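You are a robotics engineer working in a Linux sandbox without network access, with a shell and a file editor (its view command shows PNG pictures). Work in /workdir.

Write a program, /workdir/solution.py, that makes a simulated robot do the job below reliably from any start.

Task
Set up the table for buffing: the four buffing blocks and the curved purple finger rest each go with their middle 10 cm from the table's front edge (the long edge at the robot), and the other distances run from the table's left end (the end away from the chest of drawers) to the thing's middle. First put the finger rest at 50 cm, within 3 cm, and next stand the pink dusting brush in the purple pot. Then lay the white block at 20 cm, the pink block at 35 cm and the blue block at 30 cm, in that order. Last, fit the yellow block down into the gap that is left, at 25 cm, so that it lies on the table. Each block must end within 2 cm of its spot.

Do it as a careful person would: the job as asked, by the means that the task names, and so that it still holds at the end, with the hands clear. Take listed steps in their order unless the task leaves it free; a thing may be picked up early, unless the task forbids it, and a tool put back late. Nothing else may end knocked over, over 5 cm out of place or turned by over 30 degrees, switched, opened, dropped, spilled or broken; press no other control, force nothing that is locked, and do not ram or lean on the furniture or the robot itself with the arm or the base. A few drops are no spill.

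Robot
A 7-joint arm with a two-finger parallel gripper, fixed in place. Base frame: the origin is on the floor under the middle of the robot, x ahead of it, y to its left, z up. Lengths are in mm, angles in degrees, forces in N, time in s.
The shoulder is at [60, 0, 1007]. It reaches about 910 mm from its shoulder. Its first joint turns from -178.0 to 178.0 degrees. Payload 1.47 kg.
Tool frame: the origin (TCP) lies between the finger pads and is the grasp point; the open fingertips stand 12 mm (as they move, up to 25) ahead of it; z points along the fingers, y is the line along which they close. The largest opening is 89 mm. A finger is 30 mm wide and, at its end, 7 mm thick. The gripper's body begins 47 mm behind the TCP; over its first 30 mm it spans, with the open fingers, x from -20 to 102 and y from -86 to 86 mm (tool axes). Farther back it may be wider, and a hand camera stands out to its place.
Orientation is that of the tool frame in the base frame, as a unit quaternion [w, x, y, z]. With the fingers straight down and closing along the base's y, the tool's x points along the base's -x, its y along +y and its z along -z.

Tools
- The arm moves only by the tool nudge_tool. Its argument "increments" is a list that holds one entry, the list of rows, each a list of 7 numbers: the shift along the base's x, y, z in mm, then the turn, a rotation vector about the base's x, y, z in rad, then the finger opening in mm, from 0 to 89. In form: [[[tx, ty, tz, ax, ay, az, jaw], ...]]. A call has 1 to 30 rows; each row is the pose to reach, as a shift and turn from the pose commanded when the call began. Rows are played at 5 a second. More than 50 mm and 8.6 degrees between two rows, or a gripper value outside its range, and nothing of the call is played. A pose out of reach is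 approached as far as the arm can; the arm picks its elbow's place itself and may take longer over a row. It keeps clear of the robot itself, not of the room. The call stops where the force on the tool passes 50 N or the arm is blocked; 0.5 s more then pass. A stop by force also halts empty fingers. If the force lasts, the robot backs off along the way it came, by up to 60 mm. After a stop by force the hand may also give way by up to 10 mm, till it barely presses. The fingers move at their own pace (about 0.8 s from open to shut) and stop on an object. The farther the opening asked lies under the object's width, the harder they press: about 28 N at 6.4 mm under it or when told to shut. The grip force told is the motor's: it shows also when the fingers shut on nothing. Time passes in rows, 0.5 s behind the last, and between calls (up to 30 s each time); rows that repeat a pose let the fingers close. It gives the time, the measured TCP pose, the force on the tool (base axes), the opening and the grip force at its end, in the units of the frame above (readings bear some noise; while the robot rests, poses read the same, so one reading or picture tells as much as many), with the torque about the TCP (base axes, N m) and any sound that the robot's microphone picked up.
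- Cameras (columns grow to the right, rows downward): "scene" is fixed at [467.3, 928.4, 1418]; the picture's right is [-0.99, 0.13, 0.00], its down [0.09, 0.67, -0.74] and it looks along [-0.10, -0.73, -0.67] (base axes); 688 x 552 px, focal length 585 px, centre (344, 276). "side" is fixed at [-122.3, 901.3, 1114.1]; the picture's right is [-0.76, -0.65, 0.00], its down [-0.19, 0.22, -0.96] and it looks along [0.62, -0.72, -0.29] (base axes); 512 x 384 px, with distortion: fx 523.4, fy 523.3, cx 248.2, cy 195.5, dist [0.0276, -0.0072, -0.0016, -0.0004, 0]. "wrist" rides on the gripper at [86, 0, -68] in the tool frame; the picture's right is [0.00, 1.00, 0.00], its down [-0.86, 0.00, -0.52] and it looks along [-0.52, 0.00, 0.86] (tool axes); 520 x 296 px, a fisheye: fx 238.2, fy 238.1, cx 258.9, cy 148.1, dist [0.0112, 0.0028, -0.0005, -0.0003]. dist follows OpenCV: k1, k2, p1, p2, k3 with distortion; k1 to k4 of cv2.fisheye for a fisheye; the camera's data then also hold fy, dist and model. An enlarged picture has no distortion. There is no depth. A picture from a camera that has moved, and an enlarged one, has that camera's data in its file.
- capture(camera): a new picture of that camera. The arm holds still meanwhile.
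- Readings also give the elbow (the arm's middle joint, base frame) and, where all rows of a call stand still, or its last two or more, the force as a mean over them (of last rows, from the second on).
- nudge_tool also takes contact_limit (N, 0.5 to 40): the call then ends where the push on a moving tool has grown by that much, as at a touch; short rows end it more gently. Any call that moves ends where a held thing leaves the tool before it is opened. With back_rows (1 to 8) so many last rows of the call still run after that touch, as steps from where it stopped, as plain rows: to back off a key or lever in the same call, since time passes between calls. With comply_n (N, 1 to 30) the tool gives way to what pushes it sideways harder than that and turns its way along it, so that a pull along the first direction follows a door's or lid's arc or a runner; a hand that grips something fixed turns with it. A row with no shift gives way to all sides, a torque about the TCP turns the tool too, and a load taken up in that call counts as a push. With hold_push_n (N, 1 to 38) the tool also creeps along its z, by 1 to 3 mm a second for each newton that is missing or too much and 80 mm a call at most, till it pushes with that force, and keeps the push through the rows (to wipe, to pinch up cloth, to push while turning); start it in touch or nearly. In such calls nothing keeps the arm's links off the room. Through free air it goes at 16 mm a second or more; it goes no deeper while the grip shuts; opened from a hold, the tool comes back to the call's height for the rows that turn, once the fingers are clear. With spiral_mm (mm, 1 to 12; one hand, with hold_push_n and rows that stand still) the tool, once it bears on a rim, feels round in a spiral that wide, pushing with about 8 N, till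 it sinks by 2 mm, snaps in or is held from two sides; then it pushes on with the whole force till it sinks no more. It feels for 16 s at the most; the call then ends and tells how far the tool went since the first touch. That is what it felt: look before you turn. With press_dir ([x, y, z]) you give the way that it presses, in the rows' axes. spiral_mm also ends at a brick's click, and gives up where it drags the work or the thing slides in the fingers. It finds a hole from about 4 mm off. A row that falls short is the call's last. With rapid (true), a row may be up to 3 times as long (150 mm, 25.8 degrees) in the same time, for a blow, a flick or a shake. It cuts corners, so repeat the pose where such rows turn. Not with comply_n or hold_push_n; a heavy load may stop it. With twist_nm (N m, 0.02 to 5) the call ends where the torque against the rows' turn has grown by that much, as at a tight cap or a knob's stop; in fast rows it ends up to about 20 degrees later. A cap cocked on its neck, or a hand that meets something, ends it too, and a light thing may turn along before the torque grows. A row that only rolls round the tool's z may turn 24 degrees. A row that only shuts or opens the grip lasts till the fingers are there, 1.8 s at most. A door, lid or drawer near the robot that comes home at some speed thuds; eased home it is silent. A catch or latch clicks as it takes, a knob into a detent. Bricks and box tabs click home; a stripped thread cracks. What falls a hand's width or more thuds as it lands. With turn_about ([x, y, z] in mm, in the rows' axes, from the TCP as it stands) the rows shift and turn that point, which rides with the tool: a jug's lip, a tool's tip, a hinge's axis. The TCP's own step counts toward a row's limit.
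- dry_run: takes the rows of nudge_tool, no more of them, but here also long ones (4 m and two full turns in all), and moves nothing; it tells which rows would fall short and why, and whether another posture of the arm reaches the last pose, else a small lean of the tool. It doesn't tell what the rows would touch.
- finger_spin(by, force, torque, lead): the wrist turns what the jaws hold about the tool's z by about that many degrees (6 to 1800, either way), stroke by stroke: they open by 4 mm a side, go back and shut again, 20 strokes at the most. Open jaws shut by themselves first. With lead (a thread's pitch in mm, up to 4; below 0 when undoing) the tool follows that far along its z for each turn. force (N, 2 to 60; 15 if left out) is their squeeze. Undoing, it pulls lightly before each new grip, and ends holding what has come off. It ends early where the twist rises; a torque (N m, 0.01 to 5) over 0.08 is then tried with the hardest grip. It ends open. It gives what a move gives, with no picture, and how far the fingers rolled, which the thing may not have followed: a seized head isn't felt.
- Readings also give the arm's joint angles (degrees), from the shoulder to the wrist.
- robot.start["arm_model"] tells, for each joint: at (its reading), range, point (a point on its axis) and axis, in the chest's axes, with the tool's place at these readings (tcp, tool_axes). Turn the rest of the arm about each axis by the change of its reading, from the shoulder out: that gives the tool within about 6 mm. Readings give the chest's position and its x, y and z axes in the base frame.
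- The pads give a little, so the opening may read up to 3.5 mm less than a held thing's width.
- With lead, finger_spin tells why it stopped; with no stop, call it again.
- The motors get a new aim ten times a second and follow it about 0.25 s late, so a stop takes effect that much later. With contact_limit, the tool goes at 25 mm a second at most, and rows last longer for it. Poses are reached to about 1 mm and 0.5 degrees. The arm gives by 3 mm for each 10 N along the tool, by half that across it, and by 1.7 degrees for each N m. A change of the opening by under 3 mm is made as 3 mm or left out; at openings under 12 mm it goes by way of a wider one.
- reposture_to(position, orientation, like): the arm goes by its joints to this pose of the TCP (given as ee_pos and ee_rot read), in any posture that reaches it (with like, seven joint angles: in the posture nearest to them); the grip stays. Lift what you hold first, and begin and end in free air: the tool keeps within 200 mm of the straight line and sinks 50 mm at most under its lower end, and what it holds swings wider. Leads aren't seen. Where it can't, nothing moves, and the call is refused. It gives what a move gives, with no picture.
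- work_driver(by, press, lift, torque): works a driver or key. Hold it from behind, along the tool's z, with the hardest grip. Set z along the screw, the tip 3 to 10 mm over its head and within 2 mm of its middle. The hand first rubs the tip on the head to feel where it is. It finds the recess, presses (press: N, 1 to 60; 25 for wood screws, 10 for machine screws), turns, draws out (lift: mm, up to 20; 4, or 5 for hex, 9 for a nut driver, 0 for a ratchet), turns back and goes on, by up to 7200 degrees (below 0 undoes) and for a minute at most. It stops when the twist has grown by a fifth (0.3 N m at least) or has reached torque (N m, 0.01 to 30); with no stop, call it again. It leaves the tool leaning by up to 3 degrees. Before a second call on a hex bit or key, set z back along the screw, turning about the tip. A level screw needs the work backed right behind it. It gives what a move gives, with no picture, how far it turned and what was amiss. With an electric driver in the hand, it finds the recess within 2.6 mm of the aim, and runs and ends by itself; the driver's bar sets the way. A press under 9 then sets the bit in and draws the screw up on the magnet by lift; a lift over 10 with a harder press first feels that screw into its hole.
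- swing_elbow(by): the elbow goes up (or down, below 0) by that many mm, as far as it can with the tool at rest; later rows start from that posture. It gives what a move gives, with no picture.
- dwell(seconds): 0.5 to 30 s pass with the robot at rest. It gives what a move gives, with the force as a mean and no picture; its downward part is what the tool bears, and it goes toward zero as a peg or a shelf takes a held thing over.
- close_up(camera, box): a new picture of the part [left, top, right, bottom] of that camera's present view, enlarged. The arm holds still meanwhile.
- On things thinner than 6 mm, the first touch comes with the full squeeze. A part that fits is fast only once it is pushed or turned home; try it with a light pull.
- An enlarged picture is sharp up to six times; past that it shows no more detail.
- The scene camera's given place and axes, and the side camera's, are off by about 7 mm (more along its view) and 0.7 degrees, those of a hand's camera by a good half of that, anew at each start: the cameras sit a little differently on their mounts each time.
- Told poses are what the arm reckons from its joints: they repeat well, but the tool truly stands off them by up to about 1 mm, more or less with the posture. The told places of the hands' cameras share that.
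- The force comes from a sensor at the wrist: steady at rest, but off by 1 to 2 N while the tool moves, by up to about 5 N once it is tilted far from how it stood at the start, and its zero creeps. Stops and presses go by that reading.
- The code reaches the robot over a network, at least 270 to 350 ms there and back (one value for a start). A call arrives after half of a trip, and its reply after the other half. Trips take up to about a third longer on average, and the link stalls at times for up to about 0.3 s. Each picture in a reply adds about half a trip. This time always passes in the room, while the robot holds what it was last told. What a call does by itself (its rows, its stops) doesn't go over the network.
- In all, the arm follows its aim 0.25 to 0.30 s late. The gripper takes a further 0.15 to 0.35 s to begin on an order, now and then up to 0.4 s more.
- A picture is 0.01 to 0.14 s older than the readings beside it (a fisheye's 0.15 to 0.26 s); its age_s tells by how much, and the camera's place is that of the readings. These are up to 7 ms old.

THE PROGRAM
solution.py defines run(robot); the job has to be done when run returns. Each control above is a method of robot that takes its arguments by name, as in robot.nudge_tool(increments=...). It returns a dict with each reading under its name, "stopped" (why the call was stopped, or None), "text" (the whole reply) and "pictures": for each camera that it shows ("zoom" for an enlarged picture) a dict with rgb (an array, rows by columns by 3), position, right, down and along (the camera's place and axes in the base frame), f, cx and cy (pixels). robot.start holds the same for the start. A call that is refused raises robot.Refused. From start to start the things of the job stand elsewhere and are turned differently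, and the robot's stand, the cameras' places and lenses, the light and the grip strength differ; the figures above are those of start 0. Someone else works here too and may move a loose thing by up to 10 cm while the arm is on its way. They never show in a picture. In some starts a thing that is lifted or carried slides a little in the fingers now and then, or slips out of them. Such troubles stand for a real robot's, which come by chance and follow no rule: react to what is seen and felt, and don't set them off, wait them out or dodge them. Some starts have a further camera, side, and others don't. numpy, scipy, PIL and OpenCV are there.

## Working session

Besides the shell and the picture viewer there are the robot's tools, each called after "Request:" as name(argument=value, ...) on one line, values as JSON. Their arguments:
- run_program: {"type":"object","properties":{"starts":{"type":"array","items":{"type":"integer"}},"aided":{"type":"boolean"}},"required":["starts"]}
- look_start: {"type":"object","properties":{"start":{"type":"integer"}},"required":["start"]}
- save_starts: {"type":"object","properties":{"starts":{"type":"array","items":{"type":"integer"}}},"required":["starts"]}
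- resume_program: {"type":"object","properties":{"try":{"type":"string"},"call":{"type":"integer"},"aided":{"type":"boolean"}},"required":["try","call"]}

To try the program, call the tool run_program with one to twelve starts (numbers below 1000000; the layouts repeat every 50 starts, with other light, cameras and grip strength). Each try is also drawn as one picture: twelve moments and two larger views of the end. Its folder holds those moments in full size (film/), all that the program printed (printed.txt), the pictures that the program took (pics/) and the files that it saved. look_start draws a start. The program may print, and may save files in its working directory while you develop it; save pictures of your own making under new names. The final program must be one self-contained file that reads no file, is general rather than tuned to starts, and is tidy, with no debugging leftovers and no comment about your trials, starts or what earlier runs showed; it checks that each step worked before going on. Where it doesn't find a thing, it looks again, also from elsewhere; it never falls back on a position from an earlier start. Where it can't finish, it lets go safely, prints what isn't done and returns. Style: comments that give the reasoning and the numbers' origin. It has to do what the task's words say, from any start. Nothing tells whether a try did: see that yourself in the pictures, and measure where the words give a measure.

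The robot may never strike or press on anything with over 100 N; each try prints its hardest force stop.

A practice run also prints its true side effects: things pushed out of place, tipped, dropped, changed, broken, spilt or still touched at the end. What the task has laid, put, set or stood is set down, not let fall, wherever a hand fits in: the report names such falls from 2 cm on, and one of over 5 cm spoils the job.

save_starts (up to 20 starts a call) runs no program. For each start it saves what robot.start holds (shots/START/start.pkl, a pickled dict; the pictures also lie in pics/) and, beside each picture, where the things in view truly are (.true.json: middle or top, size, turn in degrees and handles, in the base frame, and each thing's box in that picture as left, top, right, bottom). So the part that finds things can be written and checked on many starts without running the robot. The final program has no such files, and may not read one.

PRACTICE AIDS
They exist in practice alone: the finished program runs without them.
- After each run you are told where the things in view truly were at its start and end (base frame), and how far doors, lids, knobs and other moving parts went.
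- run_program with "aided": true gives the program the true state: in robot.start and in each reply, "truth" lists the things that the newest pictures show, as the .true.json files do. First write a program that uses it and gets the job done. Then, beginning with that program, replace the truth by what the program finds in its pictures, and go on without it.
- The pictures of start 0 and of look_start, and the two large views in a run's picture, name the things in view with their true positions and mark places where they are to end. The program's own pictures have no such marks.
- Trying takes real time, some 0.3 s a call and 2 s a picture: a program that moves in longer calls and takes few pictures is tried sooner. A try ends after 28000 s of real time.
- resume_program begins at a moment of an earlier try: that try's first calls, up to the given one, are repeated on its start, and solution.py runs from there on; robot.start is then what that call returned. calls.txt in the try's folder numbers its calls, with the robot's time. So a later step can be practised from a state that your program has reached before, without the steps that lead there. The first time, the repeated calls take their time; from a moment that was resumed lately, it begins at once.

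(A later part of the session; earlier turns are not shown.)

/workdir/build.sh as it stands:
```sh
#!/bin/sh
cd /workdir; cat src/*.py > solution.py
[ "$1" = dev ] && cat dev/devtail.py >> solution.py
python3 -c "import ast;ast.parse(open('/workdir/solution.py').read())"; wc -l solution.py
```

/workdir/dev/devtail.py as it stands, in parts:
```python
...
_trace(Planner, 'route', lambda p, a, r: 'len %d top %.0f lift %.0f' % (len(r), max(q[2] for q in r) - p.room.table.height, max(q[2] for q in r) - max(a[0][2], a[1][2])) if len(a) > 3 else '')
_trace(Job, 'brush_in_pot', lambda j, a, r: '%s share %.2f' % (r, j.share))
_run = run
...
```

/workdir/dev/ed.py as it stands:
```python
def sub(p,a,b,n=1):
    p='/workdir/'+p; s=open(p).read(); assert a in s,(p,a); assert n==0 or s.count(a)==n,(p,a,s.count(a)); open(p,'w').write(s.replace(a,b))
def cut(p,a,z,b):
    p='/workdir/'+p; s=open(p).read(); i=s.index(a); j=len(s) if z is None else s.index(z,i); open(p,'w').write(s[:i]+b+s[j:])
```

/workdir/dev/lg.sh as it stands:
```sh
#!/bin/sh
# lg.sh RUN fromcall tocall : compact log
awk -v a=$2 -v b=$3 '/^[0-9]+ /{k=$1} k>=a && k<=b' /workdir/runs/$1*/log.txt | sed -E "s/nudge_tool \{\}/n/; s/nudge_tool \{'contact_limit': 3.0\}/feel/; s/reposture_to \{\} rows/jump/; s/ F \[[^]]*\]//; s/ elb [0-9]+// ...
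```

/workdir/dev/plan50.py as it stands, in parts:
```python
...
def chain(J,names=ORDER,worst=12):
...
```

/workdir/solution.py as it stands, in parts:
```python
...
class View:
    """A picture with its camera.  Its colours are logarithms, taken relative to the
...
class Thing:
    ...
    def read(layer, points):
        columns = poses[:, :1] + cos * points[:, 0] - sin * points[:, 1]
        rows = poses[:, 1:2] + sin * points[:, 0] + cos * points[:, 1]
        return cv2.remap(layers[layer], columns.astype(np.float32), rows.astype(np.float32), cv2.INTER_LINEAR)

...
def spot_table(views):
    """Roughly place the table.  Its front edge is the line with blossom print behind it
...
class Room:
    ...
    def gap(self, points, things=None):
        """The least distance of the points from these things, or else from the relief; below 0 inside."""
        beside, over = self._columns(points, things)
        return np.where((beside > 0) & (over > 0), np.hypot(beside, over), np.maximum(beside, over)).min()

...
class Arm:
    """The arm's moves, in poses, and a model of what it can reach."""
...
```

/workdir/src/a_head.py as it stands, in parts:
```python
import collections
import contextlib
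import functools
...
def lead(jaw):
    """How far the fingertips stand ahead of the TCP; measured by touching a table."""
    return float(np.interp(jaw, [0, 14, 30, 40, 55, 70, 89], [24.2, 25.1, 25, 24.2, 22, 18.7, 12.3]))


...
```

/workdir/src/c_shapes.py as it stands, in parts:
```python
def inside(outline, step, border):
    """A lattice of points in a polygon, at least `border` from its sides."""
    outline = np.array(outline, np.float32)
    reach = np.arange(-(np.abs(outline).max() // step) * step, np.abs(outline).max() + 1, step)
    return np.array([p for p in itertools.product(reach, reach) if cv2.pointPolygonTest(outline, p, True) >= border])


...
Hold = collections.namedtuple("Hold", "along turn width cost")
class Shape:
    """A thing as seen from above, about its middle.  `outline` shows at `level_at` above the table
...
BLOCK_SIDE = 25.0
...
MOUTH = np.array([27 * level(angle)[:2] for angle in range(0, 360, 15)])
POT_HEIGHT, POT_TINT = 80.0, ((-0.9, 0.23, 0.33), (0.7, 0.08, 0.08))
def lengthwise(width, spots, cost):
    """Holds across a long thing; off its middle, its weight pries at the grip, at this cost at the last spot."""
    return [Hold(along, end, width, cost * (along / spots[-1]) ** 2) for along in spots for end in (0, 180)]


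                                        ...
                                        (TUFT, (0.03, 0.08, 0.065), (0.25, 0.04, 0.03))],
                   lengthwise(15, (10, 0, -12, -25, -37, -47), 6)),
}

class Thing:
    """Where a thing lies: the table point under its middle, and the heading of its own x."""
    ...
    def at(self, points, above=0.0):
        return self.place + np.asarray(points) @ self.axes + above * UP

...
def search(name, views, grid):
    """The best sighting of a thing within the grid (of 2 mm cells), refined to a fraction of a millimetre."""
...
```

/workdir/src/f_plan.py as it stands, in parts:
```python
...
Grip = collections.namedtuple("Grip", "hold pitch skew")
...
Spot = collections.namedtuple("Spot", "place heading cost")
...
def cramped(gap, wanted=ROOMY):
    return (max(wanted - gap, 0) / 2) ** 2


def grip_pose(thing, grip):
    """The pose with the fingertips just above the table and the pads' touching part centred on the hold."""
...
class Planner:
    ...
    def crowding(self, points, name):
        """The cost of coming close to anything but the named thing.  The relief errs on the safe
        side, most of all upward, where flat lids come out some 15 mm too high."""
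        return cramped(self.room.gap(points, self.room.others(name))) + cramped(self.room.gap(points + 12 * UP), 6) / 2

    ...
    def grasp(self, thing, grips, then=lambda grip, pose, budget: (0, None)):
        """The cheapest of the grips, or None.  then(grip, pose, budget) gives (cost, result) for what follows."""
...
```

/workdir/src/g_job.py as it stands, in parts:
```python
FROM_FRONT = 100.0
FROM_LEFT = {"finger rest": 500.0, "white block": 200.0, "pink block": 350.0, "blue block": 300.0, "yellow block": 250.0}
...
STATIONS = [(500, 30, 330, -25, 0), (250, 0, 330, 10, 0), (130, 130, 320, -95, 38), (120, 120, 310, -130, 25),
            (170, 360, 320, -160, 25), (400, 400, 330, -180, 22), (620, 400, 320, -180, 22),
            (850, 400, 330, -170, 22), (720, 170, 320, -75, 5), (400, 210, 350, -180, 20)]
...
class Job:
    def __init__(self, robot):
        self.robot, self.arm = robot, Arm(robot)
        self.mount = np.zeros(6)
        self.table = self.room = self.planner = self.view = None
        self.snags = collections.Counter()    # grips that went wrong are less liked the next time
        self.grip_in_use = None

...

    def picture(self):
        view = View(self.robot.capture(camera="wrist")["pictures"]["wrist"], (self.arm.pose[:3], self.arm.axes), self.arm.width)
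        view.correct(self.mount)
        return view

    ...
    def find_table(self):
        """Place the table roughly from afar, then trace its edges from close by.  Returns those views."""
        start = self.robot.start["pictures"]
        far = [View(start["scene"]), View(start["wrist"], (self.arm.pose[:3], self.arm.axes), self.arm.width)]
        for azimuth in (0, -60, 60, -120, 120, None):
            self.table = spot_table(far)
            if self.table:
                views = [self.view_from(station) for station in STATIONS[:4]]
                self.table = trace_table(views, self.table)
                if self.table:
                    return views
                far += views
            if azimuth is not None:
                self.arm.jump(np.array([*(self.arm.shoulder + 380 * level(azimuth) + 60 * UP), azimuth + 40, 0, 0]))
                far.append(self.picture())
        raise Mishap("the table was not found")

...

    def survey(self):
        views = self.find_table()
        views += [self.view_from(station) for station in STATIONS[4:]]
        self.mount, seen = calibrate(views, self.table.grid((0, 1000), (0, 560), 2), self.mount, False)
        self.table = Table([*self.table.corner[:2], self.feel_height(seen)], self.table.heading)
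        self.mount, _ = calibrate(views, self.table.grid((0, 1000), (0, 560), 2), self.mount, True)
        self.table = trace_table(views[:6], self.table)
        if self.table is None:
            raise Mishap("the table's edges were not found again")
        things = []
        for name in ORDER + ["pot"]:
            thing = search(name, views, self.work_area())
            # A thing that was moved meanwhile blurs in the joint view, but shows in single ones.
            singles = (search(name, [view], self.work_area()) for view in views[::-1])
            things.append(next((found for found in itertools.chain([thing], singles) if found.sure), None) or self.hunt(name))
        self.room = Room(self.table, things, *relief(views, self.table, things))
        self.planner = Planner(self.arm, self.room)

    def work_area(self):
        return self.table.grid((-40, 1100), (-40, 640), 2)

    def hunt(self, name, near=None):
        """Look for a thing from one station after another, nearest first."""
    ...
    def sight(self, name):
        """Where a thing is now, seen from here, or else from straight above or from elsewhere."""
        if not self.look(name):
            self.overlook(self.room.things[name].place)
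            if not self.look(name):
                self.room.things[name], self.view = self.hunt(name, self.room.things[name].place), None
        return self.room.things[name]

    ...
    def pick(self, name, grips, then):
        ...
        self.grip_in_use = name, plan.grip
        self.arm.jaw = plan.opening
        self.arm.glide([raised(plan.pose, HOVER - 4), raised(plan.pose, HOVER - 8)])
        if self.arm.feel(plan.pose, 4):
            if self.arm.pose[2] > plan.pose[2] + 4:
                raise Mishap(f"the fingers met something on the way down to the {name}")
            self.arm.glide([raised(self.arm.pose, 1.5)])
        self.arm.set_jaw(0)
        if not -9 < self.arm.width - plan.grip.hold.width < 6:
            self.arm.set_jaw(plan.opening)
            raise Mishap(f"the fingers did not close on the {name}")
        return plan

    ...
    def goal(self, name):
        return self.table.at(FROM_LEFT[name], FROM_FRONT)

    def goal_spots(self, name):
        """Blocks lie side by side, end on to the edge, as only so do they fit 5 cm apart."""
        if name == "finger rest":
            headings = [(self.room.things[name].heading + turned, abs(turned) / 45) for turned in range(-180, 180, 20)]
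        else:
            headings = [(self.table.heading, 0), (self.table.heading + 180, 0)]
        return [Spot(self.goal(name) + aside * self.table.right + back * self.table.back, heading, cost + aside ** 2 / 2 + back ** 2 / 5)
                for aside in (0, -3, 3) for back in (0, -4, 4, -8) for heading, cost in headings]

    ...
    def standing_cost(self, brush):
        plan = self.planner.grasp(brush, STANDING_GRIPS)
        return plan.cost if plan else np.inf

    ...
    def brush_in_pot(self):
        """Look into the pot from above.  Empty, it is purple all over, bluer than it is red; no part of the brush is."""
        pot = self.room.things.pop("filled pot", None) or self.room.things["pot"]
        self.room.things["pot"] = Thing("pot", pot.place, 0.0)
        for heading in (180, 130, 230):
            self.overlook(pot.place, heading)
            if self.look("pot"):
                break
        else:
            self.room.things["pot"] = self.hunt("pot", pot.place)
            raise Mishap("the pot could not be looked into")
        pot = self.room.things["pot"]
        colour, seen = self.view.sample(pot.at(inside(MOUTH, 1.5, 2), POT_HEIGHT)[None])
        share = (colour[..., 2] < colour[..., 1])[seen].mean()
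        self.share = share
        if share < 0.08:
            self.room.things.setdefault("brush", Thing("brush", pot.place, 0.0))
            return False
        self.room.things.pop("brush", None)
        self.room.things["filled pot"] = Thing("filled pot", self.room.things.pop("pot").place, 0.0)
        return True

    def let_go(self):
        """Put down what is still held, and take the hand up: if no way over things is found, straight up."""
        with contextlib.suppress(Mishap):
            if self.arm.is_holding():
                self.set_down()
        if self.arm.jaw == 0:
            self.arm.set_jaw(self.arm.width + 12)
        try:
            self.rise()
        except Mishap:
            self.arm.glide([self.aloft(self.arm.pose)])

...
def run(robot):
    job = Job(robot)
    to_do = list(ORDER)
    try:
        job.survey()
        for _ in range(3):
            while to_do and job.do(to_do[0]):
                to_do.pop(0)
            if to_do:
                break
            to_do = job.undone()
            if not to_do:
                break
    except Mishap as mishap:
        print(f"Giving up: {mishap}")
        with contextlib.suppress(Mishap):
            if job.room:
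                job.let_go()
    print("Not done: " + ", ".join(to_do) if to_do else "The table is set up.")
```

```bash
cd /workdir && cat > /tmp/e2.py <<'EOF'
exec(open('/workdir/dev/ed.py').read())
sub('src/a_head.py', 'import collections\n', '''"""Set up the table for buffing.

The hand camera surveys the table: its edges give the places, the cloth's print calibrates the camera,
outlines and tints find the things, and a relief shows what else stands about.  Each thing is then seen
again from close by, taken with the grip that keeps best clear of the rest, carried low, set down by
touch and checked by sight.  A step that did not work is tried afresh from what is then seen.
Lengths are in mm and angles in degrees.
"""
import collections
''')
sub('src/g_job.py', '''        self.share = share
        if share < 0.08:
''', '''        if share < 0.08:    # the tuft and ferrule cover a sixth of the mouth or more
''')
sub('src/g_job.py', '''        self.robot, self.arm = robot, Arm(robot)
        self.mount = np.zeros(6)
        self.table = self.room = self.planner = self.view = None
''', '''        self.robot, self.arm = robot, Arm(robot)
        start = robot.start["pictures"]
        self.far_views = [View(start["scene"]), View(start["wrist"], (self.arm.pose[:3], self.arm.axes), self.arm.width)]
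        self.mount = self.table = self.room = self.planner = self.view = None
''')
sub('src/g_job.py', '''        start = self.robot.start["pictures"]
        far = [View(start["scene"]), View(start["wrist"], (self.arm.pose[:3], self.arm.axes), self.arm.width)]
        for azimuth in (0, -60, 60, -120, 120, None):
            self.table = spot_table(far)
''', '''        for azimuth in (0, -60, 60, -120, 120, None):
            self.table = spot_table(self.far_views)
''')
sub('src/g_job.py', "                far += views\n", "                self.far_views += views\n")
sub('src/g_job.py', "                far.append(self.picture())\n", "                self.far_views.append(self.picture())\n")
sub('src/g_job.py', '''    def survey(self):
        views = self.find_table()
''', '''    def survey(self):
        self.mount = np.zeros(6)
        views = self.find_table()
''')
sub('src/g_job.py', '''    try:
        job.survey()
        for _ in range(3):
''', '''    try:
        with contextlib.suppress(Mishap):
            job.survey()
        if job.room is None:
            job.survey()
        for _ in range(3):
''')
sub('dev/devtail.py', "lambda j, a, r: '%s share %.2f' % (r, j.share))", "lambda j, a, r: '%s' % r)")
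EOF
python3 /tmp/e2.py; ./build.sh dev; python3 -m pyflakes solution.py 2>&1 | head; awk 'length>125' solution.py | wc -l; awk 'length>125 {print FILENAME": "FNR": "length}' src/*.py
```

```text
1424 solution.py
python3.13: No module named pyflakes
17
src/c_shapes.py: 66: 128
src/f_plan.py: 75: 126
src/f_plan.py: 108: 133
src/g_job.py: 32: 128
src/g_job.py: 98: 126
src/g_job.py: 214: 133
src/g_job.py: 297: 129
src/g_job.py: 313: 137
```

```bash
cd /workdir && awk 'length>120 {print FILENAME":"FNR": "$0}' src/*.py
```

```text
src/a_head.py:102:     link = [[x, y, z] for x in (-15, 0, 15) for y, z in np.linspace([jaw / 2 + 18, lead(jaw) - 40], [elbow_y, elbow_z], 5)]
src/c_shapes.py:27:         self.patches = [(inside(polygon, 5.0, 2.5), np.array(tint), np.array(spread)) for polygon, tint, spread in patches]
src/c_shapes.py:66:     "filled pot": Shape(MOUTH, POT_HEIGHT, 124, 1, [(MOUTH, *POT_TINT)], bulk=4, flare=14),    # the tuft leans out over the rim
src/f_plan.py:55:         """Whether the arm can go straight from pose to pose; a leaning hand that swings round may straighten the wrist."""
src/f_plan.py:75:                 options.append((cramped(self.room.gap(points, [thing]), 12) / 3 + self.crowding(points, thing.name), opening))
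src/f_plan.py:108:             poses = [grip_pose(Thing(thing.name, thing.at((0, aside)), thing.heading), Grip(Hold(along * way, end, 25, 0), pitch, 0))
src/g_job.py:2: FROM_LEFT = {"finger rest": 500.0, "white block": 200.0, "pink block": 350.0, "blue block": 300.0, "yellow block": 250.0}
src/g_job.py:24:         self.far_views = [View(start["scene"]), View(start["wrist"], (self.arm.pose[:3], self.arm.axes), self.arm.width)]
src/g_job.py:32:         view = View(self.robot.capture(camera="wrist")["pictures"]["wrist"], (self.arm.pose[:3], self.arm.axes), self.arm.width)
src/g_job.py:98:             things.append(next((found for found in itertools.chain([thing], singles) if found.sure), None) or self.hunt(name))
src/g_job.py:107:         stations = STATIONS if near is None else sorted(STATIONS, key=lambda s: np.linalg.norm(self.table.at(*s[:2]) - near))
src/g_job.py:214:             plan = self.planner.grasp(self.room.things[name], [(cost + self.snags[name, grip], grip) for cost, grip in choice], then)
src/g_job.py:297:         places = [self.table.at(from_left, from_front) for from_left in range(150, 900, 40) for from_front in range(100, 320, 40)
src/g_job.py:313:         return [Spot(self.goal(name) + aside * self.table.right + back * self.table.back, heading, cost + aside ** 2 / 2 + back ** 2 / 5)
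src/g_job.py:336:         """The best pose that holds the brush upright over the middle of the pot, the fingertips dipping into its mouth."""
src/g_job.py:360:         brushes = [Thing("brush", place, self.table.heading + heading) for place in places for heading in range(0, 360, 30)]
src/g_job.py:362:         return [Spot(brush.place, brush.heading, min(self.standing_cost(brush), 60) + np.linalg.norm(brush.place - pot) / 40)
src/g_job.py:398:         """Look into the pot from above.  Empty, it is purple all over, bluer than it is red; no part of the brush is."""
```

```bash
cd /workdir && cat > /tmp/e3.py <<'EOF'
exec(open('/workdir/dev/ed.py').read())
sub('src/a_head.py', '''    link = [[x, y, z] for x in (-15, 0, 15) for y, z in np.linspace([jaw / 2 + 18, lead(jaw) - 40], [elbow_y, elbow_z], 5)]
''', '''    spine = np.linspace([jaw / 2 + 18, lead(jaw) - 40], [elbow_y, elbow_z], 5)
    link = [[x, y, z] for x in (-15, 0, 15) for y, z in spine]
''')
sub('src/c_shapes.py', '''        self.patches = [(inside(polygon, 5.0, 2.5), np.array(tint), np.array(spread)) for polygon, tint, spread in patches]
''', '''        self.patches = [(inside(area, 5.0, 2.5), np.array(tint), np.array(spread)) for area, tint, spread in patches]
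''')
sub('src/c_shapes.py', '''    "filled pot": Shape(MOUTH, POT_HEIGHT, 124, 1, [(MOUTH, *POT_TINT)], bulk=4, flare=14),    # the tuft leans out over the rim
''', '''    # The brush stands 124 mm high in it, and its tuft leans out over the rim.
    "filled pot": Shape(MOUTH, POT_HEIGHT, 124, 1, [(MOUTH, *POT_TINT)], bulk=4, flare=14),
''')
sub('src/f_plan.py', '''"""Whether the arm can go straight from pose to pose; a leaning hand that swings round may straighten the wrist."""''',
 '''"""Whether the arm can go straight from pose to pose; a swing of the leaning hand may straighten the wrist."""''')
sub('src/f_plan.py', '''                options.append((cramped(self.room.gap(points, [thing]), 12) / 3 + self.crowding(points, thing.name), opening))
''', '''                narrowness = cramped(self.room.gap(points, [thing]), 12) / 3
                options.append((narrowness + self.crowding(points, thing.name), opening))
''')
sub('src/f_plan.py', '''            poses = [grip_pose(Thing(thing.name, thing.at((0, aside)), thing.heading), Grip(Hold(along * way, end, 25, 0), pitch, 0))
                     for along in (-80, -18)]
''', '''            line = Thing(thing.name, thing.at((0, aside)), thing.heading)
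            poses = [grip_pose(line, Grip(Hold(along * way, end, BLOCK_SIDE, 0), pitch, 0)) for along in (-80, -18)]
''')
sub('src/g_job.py', '''FROM_LEFT = {"finger rest": 500.0, "white block": 200.0, "pink block": 350.0, "blue block": 300.0, "yellow block": 250.0}''',
 '''FROM_LEFT = {"finger rest": 500, "white block": 200, "pink block": 350, "blue block": 300, "yellow block": 250}''')
sub('src/g_job.py', 'FROM_FRONT = 100.0', 'FROM_FRONT = 100')
sub('src/g_job.py', '''        self.far_views = [View(start["scene"]), View(start["wrist"], (self.arm.pose[:3], self.arm.axes), self.arm.width)]
''', '''        self.far_views = [View(start["scene"]), self.hand_view(start["wrist"])]
''')
sub('src/g_job.py', '''    def picture(self):
        view = View(self.robot.capture(camera="wrist")["pictures"]["wrist"], (self.arm.pose[:3], self.arm.axes), self.arm.width)
''', '''    def hand_view(self, picture):
        return View(picture, (self.arm.pose[:3], self.arm.axes), self.arm.width)

    def picture(self):
        view = self.hand_view(self.robot.capture(camera="wrist")["pictures"]["wrist"])
''')
sub('src/g_job.py', '''            thing = search(name, views, self.work_area())
            # A thing that was moved meanwhile blurs in the joint view, but shows in single ones.
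            singles = (search(name, [view], self.work_area()) for view in views[::-1])
            things.append(next((found for found in itertools.chain([thing], singles) if found.sure), None) or self.hunt(name))
''', '''            # A thing that was moved meanwhile blurs in the joint view, but shows in single ones.
            sightings = (search(name, group, self.work_area()) for group in [views] + [[view] for view in views[::-1]])
            things.append(next((thing for thing in sightings if thing.sure), None) or self.hunt(name))
''')
sub('src/g_job.py', '''        stations = STATIONS if near is None else sorted(STATIONS, key=lambda s: np.linalg.norm(self.table.at(*s[:2]) - near))
        views = []
        for station in stations:
''', '''        stations, views = list(STATIONS), []
        if near is not None:
            stations.sort(key=lambda station: math.dist(self.table.at(*station[:2]), near))
        for station in stations:
''')
sub('src/g_job.py', '''            plan = self.planner.grasp(self.room.things[name], [(cost + self.snags[name, grip], grip) for cost, grip in choice], then)
''', '''            choice = [(cost + self.snags[name, grip], grip) for cost, grip in choice]
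            plan = self.planner.grasp(self.room.things[name], choice, then)
''')
sub('src/g_job.py', '''        places = [self.table.at(from_left, from_front) for from_left in range(150, 900, 40) for from_front in range(100, 320, 40)
                  if from_front > 210 or from_left > 600]
''', '''        places = [self.table.at(from_left, from_front) for from_left in range(150, 900, 40)
                  for from_front in range(100, 320, 40) if from_front > 210 or from_left > 600]
''')
sub('src/g_job.py', '''            headings = [(self.room.things[name].heading + turned, abs(turned) / 45) for turned in range(-180, 180, 20)]
''', '''            headings = [(self.room.things[name].heading + turned, abs(turned) / 45) for turned in range(-180, 180, 20)]
''')
sub('src/g_job.py', '''        return [Spot(self.goal(name) + aside * self.table.right + back * self.table.back, heading, cost + aside ** 2 / 2 + back ** 2 / 5)
                for aside in (0, -3, 3) for back in (0, -4, 4, -8) for heading, cost in headings]
''', '''        # A few millimetres of the allowance may be spent to keep the hand off a neighbour.
        return [Spot(self.table.at(FROM_LEFT[name] + aside, FROM_FRONT + back), heading,
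                     cost + aside ** 2 / 2 + back ** 2 / 5)
                for aside in (0, -3, 3) for back in (0, -4, 4, -8) for heading, cost in headings]
''')
sub('src/g_job.py', '''"""The best pose that holds the brush upright over the middle of the pot, the fingertips dipping into its mouth."""''',
 '''"""The best pose that holds the brush upright in the middle of the pot, the fingertips in its mouth."""''')
sub('src/g_job.py', '''        brushes = [Thing("brush", place, self.table.heading + heading) for place in places for heading in range(0, 360, 30)]
        pot = self.room.things["pot"].place
        return [Spot(brush.place, brush.heading, min(self.standing_cost(brush), 60) + np.linalg.norm(brush.place - pot) / 40)
''', '''        brushes = [Thing("brush", place, self.table.heading + angle) for place in places for angle in range(0, 360, 30)]
        pot = self.room.things["pot"].place
        return [Spot(brush.place, brush.heading, min(self.standing_cost(brush), 60) + math.dist(brush.place, pot) / 40)
''')
sub('src/g_job.py', '''"""Look into the pot from above.  Empty, it is purple all over, bluer than it is red; no part of the brush is."""''',
 '''"""Look into the pot from above.  Empty, it is bluer than it is red all over; no part of the brush is."""''')
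EOF
python3 /tmp/e3.py; ./build.sh dev; awk 'length>120 {print FILENAME":"FNR": "$0}' src/*.py; cp solution.py /tmp/s.py; cat dev/inject.py >> solution.py
```

```text
1433 solution.py
```

Request:
run_program(starts=[153,156], aided=true)

```text
start 153: the program ran to its end; ended at 757 s after 248 calls; force stops 0; side effects: none; picture: runs/016_start153/film.png
truly, at the start (base frame, mm): glitter finger rest middle [516.0, 17.0, 771.0], turned 72.0 degrees; table front strip top [325.0, 50.0, 760.0], turned -90.0 degrees; dusting brush middle [662.0, 452.0, 770.0], turned 83.0 degrees; brush pot middle [528.0, 364.0, 800.0], turned -3.0 degrees; buffing block middle [437.0, 644.0, 772.0], turned 0.0 degrees; buffing block middle [415.0, 205.0, 772.0], turned 0.0 degrees; buffing block middle [433.0, 390.0, 772.0], turned 0.0 degrees; buffing block middle [405.0, 490.0, 772.0], turned 0.0 degrees; sanding bit middle [565.0, 491.0, 783.0], turned to 0.0 degrees (shut 0.0, open 360.0); lilac powder lid middle [575.0, 275.0, 788.0], turned -75.0 degrees; drill switch middle [565.0, 582.0, 794.0], slid to -0.0 (shut 0.0, open 8.0); cordless nail drill middle [565.0, 570.0, 783.0], turned -90.0 degrees; lilac powder jar middle [575.0, 275.0, 775.0], turned -75.0 degrees; drill cradle middle [565.0, 570.0, 771.0], turned -90.0 degrees
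truly, at the end (base frame, mm): glitter finger rest middle [290.0, 296.0, 771.0], turned 69.0 degrees; table front strip top [325.0, 50.0, 760.0], turned -90.0 degrees; dusting brush middle [387.0, 515.0, 786.0], turned 122.0 degrees; brush pot middle [528.0, 364.0, 800.0], turned -3.0 degrees; buffing block middle [437.0, 644.0, 772.0], turned 0.0 degrees; buffing block middle [415.0, 205.0, 772.0], turned 0.0 degrees; buffing block middle [433.0, 390.0, 772.0], turned 0.0 degrees; buffing block middle [405.0, 489.0, 772.0], turned 0.0 degrees; drill switch middle [565.0, 582.0, 794.0], slid to -0.0 (shut 0.0, open 8.0); sanding bit middle [565.0, 491.0, 783.0], turned to 0.0 degrees (shut 0.0, open 360.0); cordless nail drill middle [565.0, 570.0, 783.0], turned -90.0 degrees; drill cradle middle [565.0, 570.0, 771.0], turned -90.0 degrees; soak bowl middle [530.0, 725.0, 782.0], turned -90.0 degrees; lilac powder lid middle [575.0, 275.0, 788.0], turned -75.0 degrees; lilac powder jar middle [575.0, 275.0, 775.0], turned -75.0 degrees; dust collector switch middle [733.0, 544.0, 832.0], turned to -12.0 degrees (shut -12.0, open 12.0)
truly, parts that move: sanding bit turns from 0 (shut) to 360 (open) degrees: 0 at the start, 0 to 0 on the way, 0 at the end; drill switch slides from 0 (shut) to 8 (open) mm: -0 at the start, -0 to -0 on the way, -0 at the end; dust collector switch turns from -12 (shut) to 12 (open) degrees: -12 at the start, -12 to -12 on the way, -12 at the end; collector fan turns from 0 (shut) to 360 (open) degrees: -0 at the start, -0 to -0 on the way, -0 at the end
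finger rest: it slipped in the fingers
brush: injected
brush: the fingers did not close on the brush
brush: the fingers met something on the way down to the brush
brush: the fingers met something on the way down to the brush
brush: the fingers did not close on the brush
brush: the brush does not stay where it is seen
brush: the fingers did not close on the brush
brush: the fingers met something on the way down to the brush
brush: the brush does not stay where it is seen
brush: the brush does not stay where it is seen
Not done: brush, white block, pink block, blue block, yellow block
clock 756.8 cpu 209

start 156: the program ran to its end; ended at 527 s after 209 calls; force stops 0; side effects: none; picture: runs/016_start156/film.png
truly, at the start (base frame, mm): glitter finger rest middle [524.0, -80.0, 771.0], turned 49.0 degrees; table front strip top [325.0, 0.0, 760.0], turned -90.0 degrees; dusting brush middle [662.0, 402.0, 770.0], turned 83.0 degrees; brush pot middle [550.0, 330.0, 800.0], turned -90.0 degrees; buffing block middle [391.0, 551.0, 772.0], turned 0.0 degrees; buffing block middle [404.0, 159.0, 772.0], turned 0.0 degrees; buffing block middle [434.0, 240.0, 772.0], turned 0.0 degrees; buffing block middle [400.0, 469.0, 772.0], turned 0.0 degrees; emery board middle [330.0, -150.0, 762.0], turned -90.0 degrees; top coat brush cap middle [659.0, 0.0, 809.0], turned -60.0 degrees; dip base brush cap middle [660.0, 82.0, 809.0], turned -49.0 degrees; gold-stand nail tip middle [486.0, -216.0, 796.0], turned -28.0 degrees; base coat gel brush cap middle [604.0, -52.0, 769.0], turned 15.0 degrees; top coat bottle middle [653.0, 0.0, 795.0], turned -60.0 degrees; matte top coat brush cap middle [658.0, -82.0, 808.0], turned -68.0 degrees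; dip base bottle middle [654.0, 82.0, 795.0], turned -49.0 degrees
truly, at the end (base frame, mm): glitter finger rest middle [294.0, 246.0, 771.0], turned 44.0 degrees; table front strip top [325.0, 0.0, 760.0], turned -90.0 degrees; dusting brush middle [565.0, 324.0, 823.0], turned -23.0 degrees; brush pot middle [550.0, 330.0, 800.0], turned -90.0 degrees; buffing block middle [290.0, 547.0, 772.0], turned 0.0 degrees; buffing block middle [291.0, 398.0, 772.0], turned 1.0 degrees; buffing block middle [288.0, 449.0, 772.0], turned -180.0 degrees; buffing block middle [289.0, 497.0, 772.0], turned 0.0 degrees; sanding bit middle [562.0, 441.0, 782.0], turned to -324.8 degrees (shut 0.0, open 360.0); drill switch middle [563.0, 532.0, 794.0], slid to 0.0 (shut 0.0, open 8.0); cordless nail drill middle [564.0, 519.0, 782.0], turned -92.0 degrees; drill cradle middle [564.0, 520.0, 771.0], turned -92.0 degrees; lilac powder lid middle [575.0, 225.0, 788.0], turned -75.0 degrees; lilac powder jar middle [575.0, 225.0, 775.0], turned -75.0 degrees; soak bowl middle [530.0, 675.0, 782.0], turned -90.0 degrees
truly, parts that move: sanding bit turns from 0 (shut) to 360 (open) degrees: 0 at the start, -340.5 to 0 on the way, -324.8 at the end; drill switch slides from 0 (shut) to 8 (open) mm: -0 at the start, -0 to -0 on the way, 0 at the end; dust collector switch turns from -12 (shut) to 12 (open) degrees: -12 at the start, -12 to -12 on the way, -12 at the end; collector fan turns from 0 (shut) to 360 (open) degrees: -0 at the start, -0 to -0 on the way, -0 at the end
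brush: injected
brush: injected
blue block: injected
The table is set up.
clock 526.7 cpu 68
```

```bash
cd /workdir && sh dev/lg.sh 016_start153 62 125 | sed -E 's/ j \[[^]]*\]//; s/\| (white|pink|blue) block[^|]*//g; s/\| (pot|finger rest) uv[^|]*//g' | cut -c1-330 | head -70
```

```text
62 n rows 11 145.2 [404.2, 485.5, 850.4] w 13.3  HELD brush tool[-4.  0. 21.] h69 tilt 25
63 n rows 3 146.6 [403.3, 486.2, 831.0] w 13.3  HELD brush tool[-4.  0. 21.] h50 tilt 25
64 n rows 3 148.4 [403.3, 486.2, 831.1] w 22.3  
65 n rows 4 150.1 [403.4, 486.7, 891.0] w 22.3  
66 n rows 3 151.9 [403.4, 486.7, 891.0] w 0.0  HELD brush tool[-20. -26. 105.] h26 tilt 154 |INJECT brush
67 n rows 3 153.7 [403.4, 486.6, 891.0] w 11.9  
68 n rows 9 156.4 [403.2, 486.8, 970.7] w 11.9  
69 n rows 3 158.6 [403.1, 486.8, 970.6] w 80.0   | let_go RECOVERED (0.0s)
70 jump  161.2 [470.6, 364.5, 972.0] w 80.0   | look ('pot',) | True | brush_in_pot False (0.6s)
72 jump  166.1 [389.1, 446.4, 971.1] w 80.0   | look ('brush',) | True | brush uv[280 195] h111 s0.51 err[-3.5  2. ] -2.4 (1.4s)
74 jump  174.7 [378.3, 527.5, 970.4] w 80.0  
75 n rows 12 178.5 [379.1, 527.0, 832.4] w 46.1   | look ('brush',) | True | brush uv[267 192] h118 s0.49 err[-6.4 15. ] 4.1 (0.8s)
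77 n rows 5 181.7 [375.1, 540.1, 824.2] w 40.9  
78 feel rows 11 184.7 [374.6, 539.4, 786.7] w 40.9  
79 n rows 3 186.7 [374.6, 539.5, 786.9] w 23.2  HELD brush tool[26.  1.  1.] h26 tilt 155
80 n rows 3 188.6 [374.6, 539.5, 786.9] w 40.9  
81 n rows 15 192.4 [374.8, 539.8, 970.4] w 40.9  
82 n rows 3 194.4 [374.8, 539.8, 970.3] w 79.5   | let_go RECOVERED (0.0s)
83 jump  196.7 [472.0, 364.8, 972.4] w 79.5   | look ('pot',) | True | brush_in_pot False (0.5s)
85 jump  201.9 [375.1, 540.0, 970.4] w 79.5   | look ('brush',) | True | brush uv[285 200] h117 s0.67 err[ 1.6 -3.1] 1.1 (1.7s)
87 n rows 12 210.9 [384.9, 517.6, 836.1] w 45.5   | look ('brush',) | True | brush uv[282 199] h117 s0.50 err[ 0.5 -0.4] 1.6 (1.1s)
89 n rows 4 214.0 [383.8, 520.6, 828.1] w 32.8  
90 feel rows 11 216.8 [384.1, 520.5, 800.4] w 32.8 stopped in row 10: TOUCH 
91 n rows 14 220.4 [384.2, 520.1, 970.5] w 32.8  
92 n rows 3 222.6 [384.1, 520.1, 970.4] w 80.3   | let_go RECOVERED (0.0s)
93 jump  226.4 [469.6, 364.9, 972.1] w 80.3   | look ('pot',) | True | brush_in_pot False (0.6s)
95 jump  234.5 [381.9, 524.3, 970.4] w 80.3   | look ('brush',) | True | brush uv[284 200] h117 s0.63 err[ 1.9 -1.4] 1.0 (1.8s)
97 jump  243.9 [385.0, 518.9, 970.8] w 80.3  
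98 n rows 12 247.8 [385.6, 518.4, 835.8] w 46.4   | look ('brush',) | True | yellow block uv[308 215] h0 s0.33 err[-1.5  0.8] 0.5 | brush uv[256 186] h119 s0.37 err[-12.6  26.4] 3.1 (0.8s)
100 n rows 12 252.7 [385.7, 518.7, 970.5] w 46.4  
101 n rows 3 254.7 [385.7, 518.7, 970.4] w 80.3  
102 jump  256.3 [373.7, 541.8, 970.5] w 80.3   | look ('brush',) | True | brush uv[276 194] h117 s0.54 err[-4.   6.6] 1.5 (1.7s)
104 jump  264.8 [377.4, 530.8, 970.6] w 80.3  
105 n rows 12 268.6 [377.1, 530.5, 831.9] w 46.4   | look ('brush',) | True | brush uv[290 202] h119 s0.55 err[ 3.9 -7.5] 2.9 (1.2s)
107 n rows 12 276.6 [377.6, 530.1, 970.5] w 46.4  
108 n rows 3 278.9 [377.6, 530.1, 970.4] w 80.3  
109 jump  280.8 [386.9, 511.8, 970.6] w 80.3   | look ('brush',) | True | brush uv[282 197] h117 s0.58 err[-0.7  1.3] 1.3 (1.4s)
111 n rows 12 289.5 [381.4, 525.2, 831.9] w 46.4   | look ('brush',) | True | brush uv[291 201] h119 s0.55 err[ 3.3 -7.6] 2.9 (1.1s)
113 n rows 4 292.7 [384.8, 516.2, 824.0] w 24.4  
114 feel rows 11 294.7 [384.9, 516.4, 810.5] w 24.4 stopped in row 6: TOUCH 
115 n rows 13 298.1 [384.8, 516.4, 970.4] w 24.4  
116 n rows 3 300.4 [384.7, 516.4, 970.3] w 80.0   | let_go RECOVERED (0.0s)
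117 jump  303.8 [470.3, 364.5, 971.7] w 80.0   | look ('pot',) | True | brush_in_pot False (0.6s)
119 jump  312.7 [386.5, 512.2, 970.9] w 80.0   | look ('brush',) | True | brush uv[282 197] h117 s0.63 err[-1.7  1. ] 0.4 (1.6s)
121 jump  323.0 [381.0, 525.0, 970.6] w 80.0  
122 n rows 12 327.1 [380.5, 524.8, 832.0] w 46.1   | look ('brush',) | True | brush uv[271 193] h120 s0.50 err[-6.5 11.5] 3.4 (0.9s)
124 n rows 4 330.0 [375.3, 535.7, 824.1] w 32.8  
125 feel rows 11 333.1 [375.6, 534.8, 786.6] w 32.8  
```

```bash
cd /workdir && cat dev/show.py | head -30; python3 dev/show.py 016_start153 73 76 86 88 2>&1 | tail -3
```

```text
import sys,pickle,cv2,numpy as np,glob
run=glob.glob('/workdir/runs/'+sys.argv[1]+'*')[0] if not sys.argv[1].startswith('/') else sys.argv[1]
start,log=pickle.load(open(run+'/rec.pkl','rb'))
ims=[]
for k in sys.argv[2:]:
    p=list(log[int(k)-1][2]['pictures'].values())[0]; im=np.ascontiguousarray(p['rgb'][...,::-1]); cv2.putText(im,k,(5,20),0,.6,(0,255,0),2); ims.append(im)
cols=2 if len(ims)<7 else 3
while len(ims)%cols: ims.append(ims[0]*0)
S=np.vstack([np.hstack(ims[i:i+cols]) for i in range(0,len(ims),cols)])
if cols==2: S=cv2.resize(S,None,fx=1.3,fy=1.3,interpolation=cv2.INTER_CUBIC)
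cv2.imwrite('/workdir/v/a.png',S)
```

View /workdir/v/a.png

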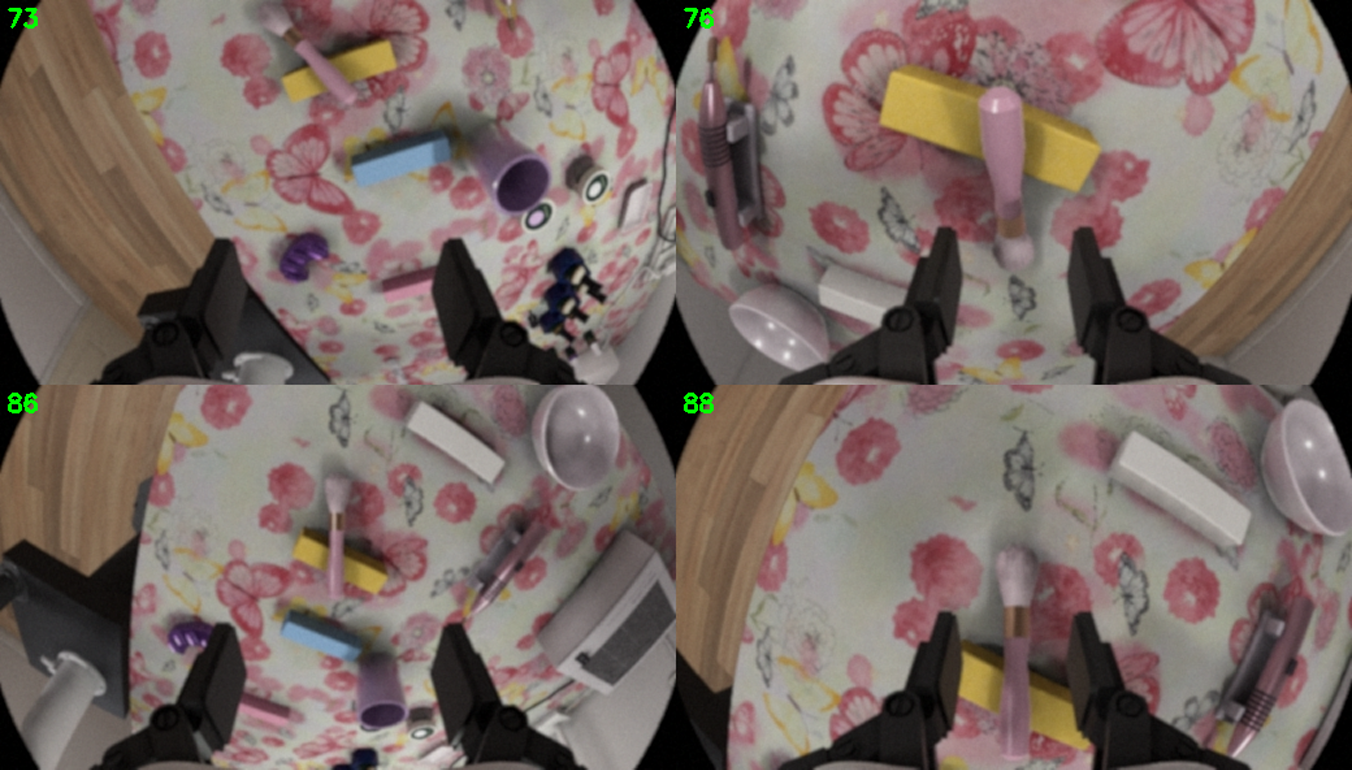

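```bash
cd /workdir && cat > /tmp/e4.py <<'EOF'
exec(open('/workdir/dev/ed.py').read())
sub('src/c_shapes.py', '''                   lengthwise(15, (10, 0, -12, -25, -37, -47), 6)),
''', '''                   lengthwise(15, (10, 0, -12, -25, -37, -47), 6) + lengthwise(23, (40,), 14)),
''')
sub('src/g_job.py', '''        if not -9 < self.arm.width - plan.grip.hold.width < 6:
''', '''        # The pads give by up to 3.5 mm, and a handle tapers.
        if not any(-9 < self.arm.width - grip.hold.width < 6 for _, grip in grips):
''')
EOF
python3 /tmp/e4.py; ./build.sh dev; cat dev/inject.py >> solution.py;  sh dev/lg.sh 016_start156 45 135 | sed -E 's/ j \[[^]]*\]//; s/\| (white|pink|blue|yellow) block[^|]*//g; s/\| (finger rest) uv[^|]*//g' | cut -c1-300 | grep -v "^[0-9]* n rows [0-9]* [0-9.]* \[[^]]*\] w [0-9.]* *$" | head -60
```

```text
1434 solution.py

45 n rows 13 112.9 [662.3, 407.0, 834.8] w 46.0   | look ('brush',) | True | brush uv[335 473] h82 s0.62 err[ 1.6 12.3] -0.4 (0.6s)
48 feel rows 11 118.8 [663.6, 412.6, 789.3] w 41.2  
49 n rows 3 120.9 [663.6, 412.6, 789.5] w 16.4  HELD brush tool[14. -1. 17.] h10 tilt 19 | pick brush cost 7.5 Grip((along=0, turn=0, width=15, cost=0.0), pitch=-12, skew=0) open 41 pose [663. 412. 790.  83. -12.   0.] width 16.4 (2.5s)
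50 n rows 4 122.7 [664.3, 411.9, 849.6] w 16.4  HELD brush tool[15. -1. 17.] h70 tilt 19
51 n rows 6 124.8 [559.8, 455.5, 849.1] w 16.4  HELD brush tool[15. -1. 17.] h69 tilt 20
52 n rows 3 126.4 [560.1, 455.7, 844.9] w 16.4  HELD brush tool[14. -1. 17.] h65 tilt 20
55 n rows 3 132.2 [560.6, 455.3, 904.9] w 0.0  HELD brush tool[ 43. -48. 129.] h10 tilt 90 |INJECT brush
58 n rows 3 139.3 [560.5, 456.1, 970.4] w 79.6   | let_go RECOVERED (0.0s)
59 jump  142.4 [491.9, 332.0, 971.9] w 79.6   | look ('pot',) | True | pot uv[419 359] h-1 s0.91 err[ 0.3 -0.3] -0.3 | brush uv[329 405] h41 s0.82 err[0.9 1.6] 0.6 (1.0s) | brush_in_pot False (1.0s)
61 jump  147.3 [580.2, 408.7, 970.0] w 79.6   | look ('brush',) | True | pot uv[420 358] h-0 s0.79 err[-0.9 -0.7] 0.0 | brush uv[330 402] h41 s0.80 err[-1.9  0.3] 0.8 (1.6s)
63 n rows 12 153.2 [593.2, 418.5, 832.1] w 45.6   | look ('brush',) | True | brush uv[333 402] h39 s0.70 err[-2.8 -3. ] -2.1 (0.5s)
66 feel rows 11 159.2 [592.3, 415.9, 785.9] w 40.4  
67 n rows 3 161.3 [592.3, 415.8, 786.9] w 13.3  HELD brush tool[ 4.  1. 17.] h10 tilt 85 | pick brush cost 7.3 Grip((along=0, turn=180, width=15, cost=0.0), pitch=0, skew=0) open 41 pose [592. 416. 787. 219.   0.   0.] width 13.3 (2.5s) | route len 20 top 67 lift 40 (1.0s)
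68 n rows 23 167.9 [320.7, 426.9, 801.6] w 13.3  HELD brush tool[ 5. -0. 17.] h25 tilt 85 | look () | True 
70 feel rows 8 171.0 [321.0, 427.5, 786.9] w 13.3 stopped in row 8: TOUCH HELD brush tool[ 5.  0. 17.] h10 tilt 85
72 n rows 4 174.6 [320.8, 427.5, 841.8] w 25.2   | look ('brush',) | True | brush uv[320 131] h-59 s0.61 err[-2.1  3.8] 0.2 (0.6s)
76 jump  187.4 [333.6, 408.9, 970.0] w 80.0   | look ('brush',) | True | brush uv[321 133] h-59 s0.76 err[-0.8  2.3] 0.0 (1.0s)
78 n rows 12 193.0 [334.1, 407.0, 834.9] w 46.0   | look ('brush',) | True | brush uv[322 133] h-60 s0.80 err[0.1 1.4] -0.2 (0.8s)
81 feel rows 11 199.2 [336.0, 406.8, 788.8] w 40.8  
82 n rows 3 201.3 [336.1, 406.8, 789.2] w 14.4  HELD brush tool[-2. -1. 28.] h10 tilt 91 | pick brush cost 1.3 Grip((along=15, turn=0, width=15, cost=0), pitch=50, skew=0) open 41 pose [335. 406. 790. 301.  50.   0.] width 14.4 (1.9s) | route len 19 top 201 lift 101 (1.1s)
83 n rows 23 207.9 [539.5, 344.7, 961.5] w 14.4  HELD brush tool[ 0. -0. 29.] h178 tilt 90
84 n rows 4 209.7 [539.1, 345.3, 1021.5] w 14.4  HELD brush tool[ 0.  0. 29.] h238 tilt 90
85 n rows 4 211.4 [491.9, 341.4, 1021.5] w 14.4  HELD brush tool[ 0.  1. 29.] h238 tilt 90
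86 n rows 4 213.1 [491.7, 342.8, 966.5] w 14.4  HELD brush tool[-0.  1. 29.] h183 tilt 90
89 n rows 3 218.9 [491.5, 342.8, 1026.1] w 0.0  HELD pot tool[103.  43. 206.] h40 tilt 0 |INJECT brush
91 n rows 3 223.2 [491.5, 342.8, 1026.1] w 79.6   | let_go RECOVERED (0.0s)
92 jump  226.7 [491.4, 329.2, 972.2] w 79.6   | look ('pot',) | True | pot uv[419 359] h0 s0.90 err[-0.1  0.1] 0.4 | brush uv[483 327] h-70 s0.69 err[0.3 0.3] -0.1 (1.2s) | brush_in_pot False (1.2s)
94 jump  236.5 [523.2, 252.1, 970.4] w 79.6   | look ('brush',) | True | pot uv[418 359] h0 s0.90 err[0.3 1. ] -0.1 | brush uv[482 327] h-70 s0.84 err[0.7 0.8] 0.3 (1.0s)
96 n rows 12 245.7 [519.5, 263.1, 835.6] w 32.8   | look ('brush',) | True | pot uv[418 360] h0 s0.88 err[1.1 0.6] -0.5 | brush uv[485 328] h-71 s0.53 err[ 1.8 -2.4] -0.3 (0.6s)
99 feel rows 11 251.7 [521.9, 259.6, 790.6] w 32.8  
100 n rows 3 254.0 [521.8, 260.6, 790.7] w 14.0  HELD brush tool[-2. -1. 21.] h10 tilt 17 | pick brush cost 31.0 Grip((along=0, turn=0, width=15, cost=0.0), pitch=22, skew=0) open 33 pose [521. 259. 791. 290.  22.   0.] width 14.0 (8.6s) | route len 15 top 79 lift 48 (0.9s)
101 n rows 18 259.4 [324.4, 364.0, 805.5] w 14.0  HELD brush tool[-2. -0. 21.] h25 tilt 17 | look () | True 
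103 feel rows 8 262.5 [324.6, 364.4, 790.6] w 14.0 stopped in row 8: TOUCH HELD brush tool[-2. -1. 21.] h10 tilt 17
105 n rows 4 266.4 [324.6, 364.1, 845.8] w 26.0   | look ('brush',) | False 
109 jump  278.7 [263.2, 366.1, 971.8] w 80.0   | look ('brush',) | True | brush uv[381 128] h-29 s0.66 err[ 0.2 -0.3] -0.0 (1.6s)
111 jump  286.2 [339.1, 356.0, 970.7] w 80.0   | look ('brush',) | True | brush uv[380 128] h-29 s0.65 err[-0.5  0.8] 0.1 (1.1s)
113 n rows 12 291.8 [337.4, 356.7, 834.5] w 46.0   | look ('brush',) | True | brush uv[379 129] h-29 s0.39 err[0.9 1.1] 0.1 (0.9s)
116 feel rows 11 298.1 [339.5, 357.7, 789.5] w 41.2  
117 n rows 3 300.2 [339.6, 357.5, 789.8] w 14.4  HELD brush tool[-0. -1. 30.] h10 tilt 19 | pick brush cost 1.4 Grip((along=15, turn=0, width=15, cost=0), pitch=50, skew=0) open 41 pose [339. 357. 790. 331.  50.   0.] width 14.4 (2.1s) | route len 17 top 202 lift 102 (1.0s)
118 n rows 21 306.3 [535.3, 340.4, 962.2] w 14.4  HELD brush tool[ 1.  0. 30.] h177 tilt 89 | look ('pot',) | True | pot uv[420 362] h0 s0.87 err[ 2.9 -0.7] -0.4 (0.1s)
120 n rows 3 308.4 [537.2, 338.0, 962.9] w 14.4  HELD brush tool[ 1. -0. 30.] h178 tilt 89
121 feel rows 29 315.2 [544.4, 334.2, 859.9] w 14.4  HELD brush tool[ 1. -1. 30.] h75 tilt 89
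127 jump  329.4 [495.7, 328.7, 971.9] w 80.0   | look ('pot',) | True | pot uv[419 359] h-1 s0.66 err[ 0.1 -0.2] -0.3 | brush_in_pot True (1.3s)
129 jump  335.7 [390.4, 552.1, 970.6] w 80.0   | look ('white block',) | True 
131 n rows 12 340.9 [391.6, 551.2, 833.8] w 51.2   | look ('white block',) | True 
134 feel rows 11 346.8 [391.5, 552.4, 789.4] w 51.2  
135 n rows 3 348.9 [391.5, 552.4, 789.5] w 24.8  HELD block tool[ 1. -0. 16.] h13 tilt 0 | pick white block cost 0.0 Grip((along=0, turn=0, width=25.0, cost=0.0), pitch=0, skew=0) open 51 pose [392. 552. 789. 360.   0.   0.] width 24.8 (1.1s) | route len 7 top 44 lift 15 (0.1s)
```

Request:
run_program(starts=[153], aided=true)

```text
start 153: the program ran to its end; ended at 459 s after 202 calls; force stops 0; side effects: none; picture: runs/017_start153/film.png
truly, at the start (base frame, mm): glitter finger rest middle [516.0, 17.0, 771.0], turned 72.0 degrees; table front strip top [325.0, 50.0, 760.0], turned -90.0 degrees; dusting brush middle [662.0, 452.0, 770.0], turned 83.0 degrees; brush pot middle [528.0, 364.0, 800.0], turned -3.0 degrees; buffing block middle [437.0, 644.0, 772.0], turned 0.0 degrees; buffing block middle [415.0, 205.0, 772.0], turned 0.0 degrees; buffing block middle [433.0, 390.0, 772.0], turned 0.0 degrees; buffing block middle [405.0, 490.0, 772.0], turned 0.0 degrees; sanding bit middle [565.0, 491.0, 783.0], turned to 0.0 degrees (shut 0.0, open 360.0); lilac powder lid middle [575.0, 275.0, 788.0], turned -75.0 degrees; drill switch middle [565.0, 582.0, 794.0], slid to -0.0 (shut 0.0, open 8.0); cordless nail drill middle [565.0, 570.0, 783.0], turned -90.0 degrees; lilac powder jar middle [575.0, 275.0, 775.0], turned -75.0 degrees; drill cradle middle [565.0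, 570.0, 771.0], turned -90.0 degrees
truly, at the end (base frame, mm): glitter finger rest middle [290.0, 298.0, 771.0], turned 69.0 degrees; table front strip top [325.0, 50.0, 760.0], turned -90.0 degrees; dusting brush middle [538.0, 352.0, 823.0], turned -50.0 degrees; brush pot middle [528.0, 364.0, 800.0], turned -3.0 degrees; buffing block middle [289.0, 598.0, 772.0], turned 0.0 degrees; buffing block middle [290.0, 448.0, 772.0], turned -1.0 degrees; buffing block middle [291.0, 498.0, 772.0], turned 0.0 degrees; buffing block middle [291.0, 547.0, 772.0], turned 0.0 degrees; sanding bit middle [565.0, 491.0, 783.0], turned to 0.0 degrees (shut 0.0, open 360.0); drill switch middle [565.0, 582.0, 794.0], slid to -0.0 (shut 0.0, open 8.0); cordless nail drill middle [565.0, 570.0, 783.0], turned -90.0 degrees; drill cradle middle [565.0, 570.0, 771.0], turned -90.0 degrees; lilac powder lid middle [575.0, 275.0, 788.0], turned -75.0 degrees; soak bowl middle [530.0, 725.0, 782.0], turned -90.0 degrees; lilac powder jar middle [575.0, 275.0, 775.0], turned -75.0 degrees
truly, parts that move: sanding bit turns from 0 (shut) to 360 (open) degrees: 0 at the start, 0 to 0 on the way, 0 at the end; drill switch slides from 0 (shut) to 8 (open) mm: -0 at the start, -0 to -0 on the way, -0 at the end; dust collector switch turns from -12 (shut) to 12 (open) degrees: -12 at the start, -12 to -12 on the way, -12 at the end; collector fan turns from 0 (shut) to 360 (open) degrees: -0 at the start, -0 to -0 on the way, -0 at the end
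brush: injected
brush: the fingers met something on the way down to the brush
blue block: injected
yellow block: it slipped in the fingers
The table is set up.
clock 458.1 cpu 55
```

```bash
cd /workdir && ./build.sh dev
```

```text
1434 solution.py
```

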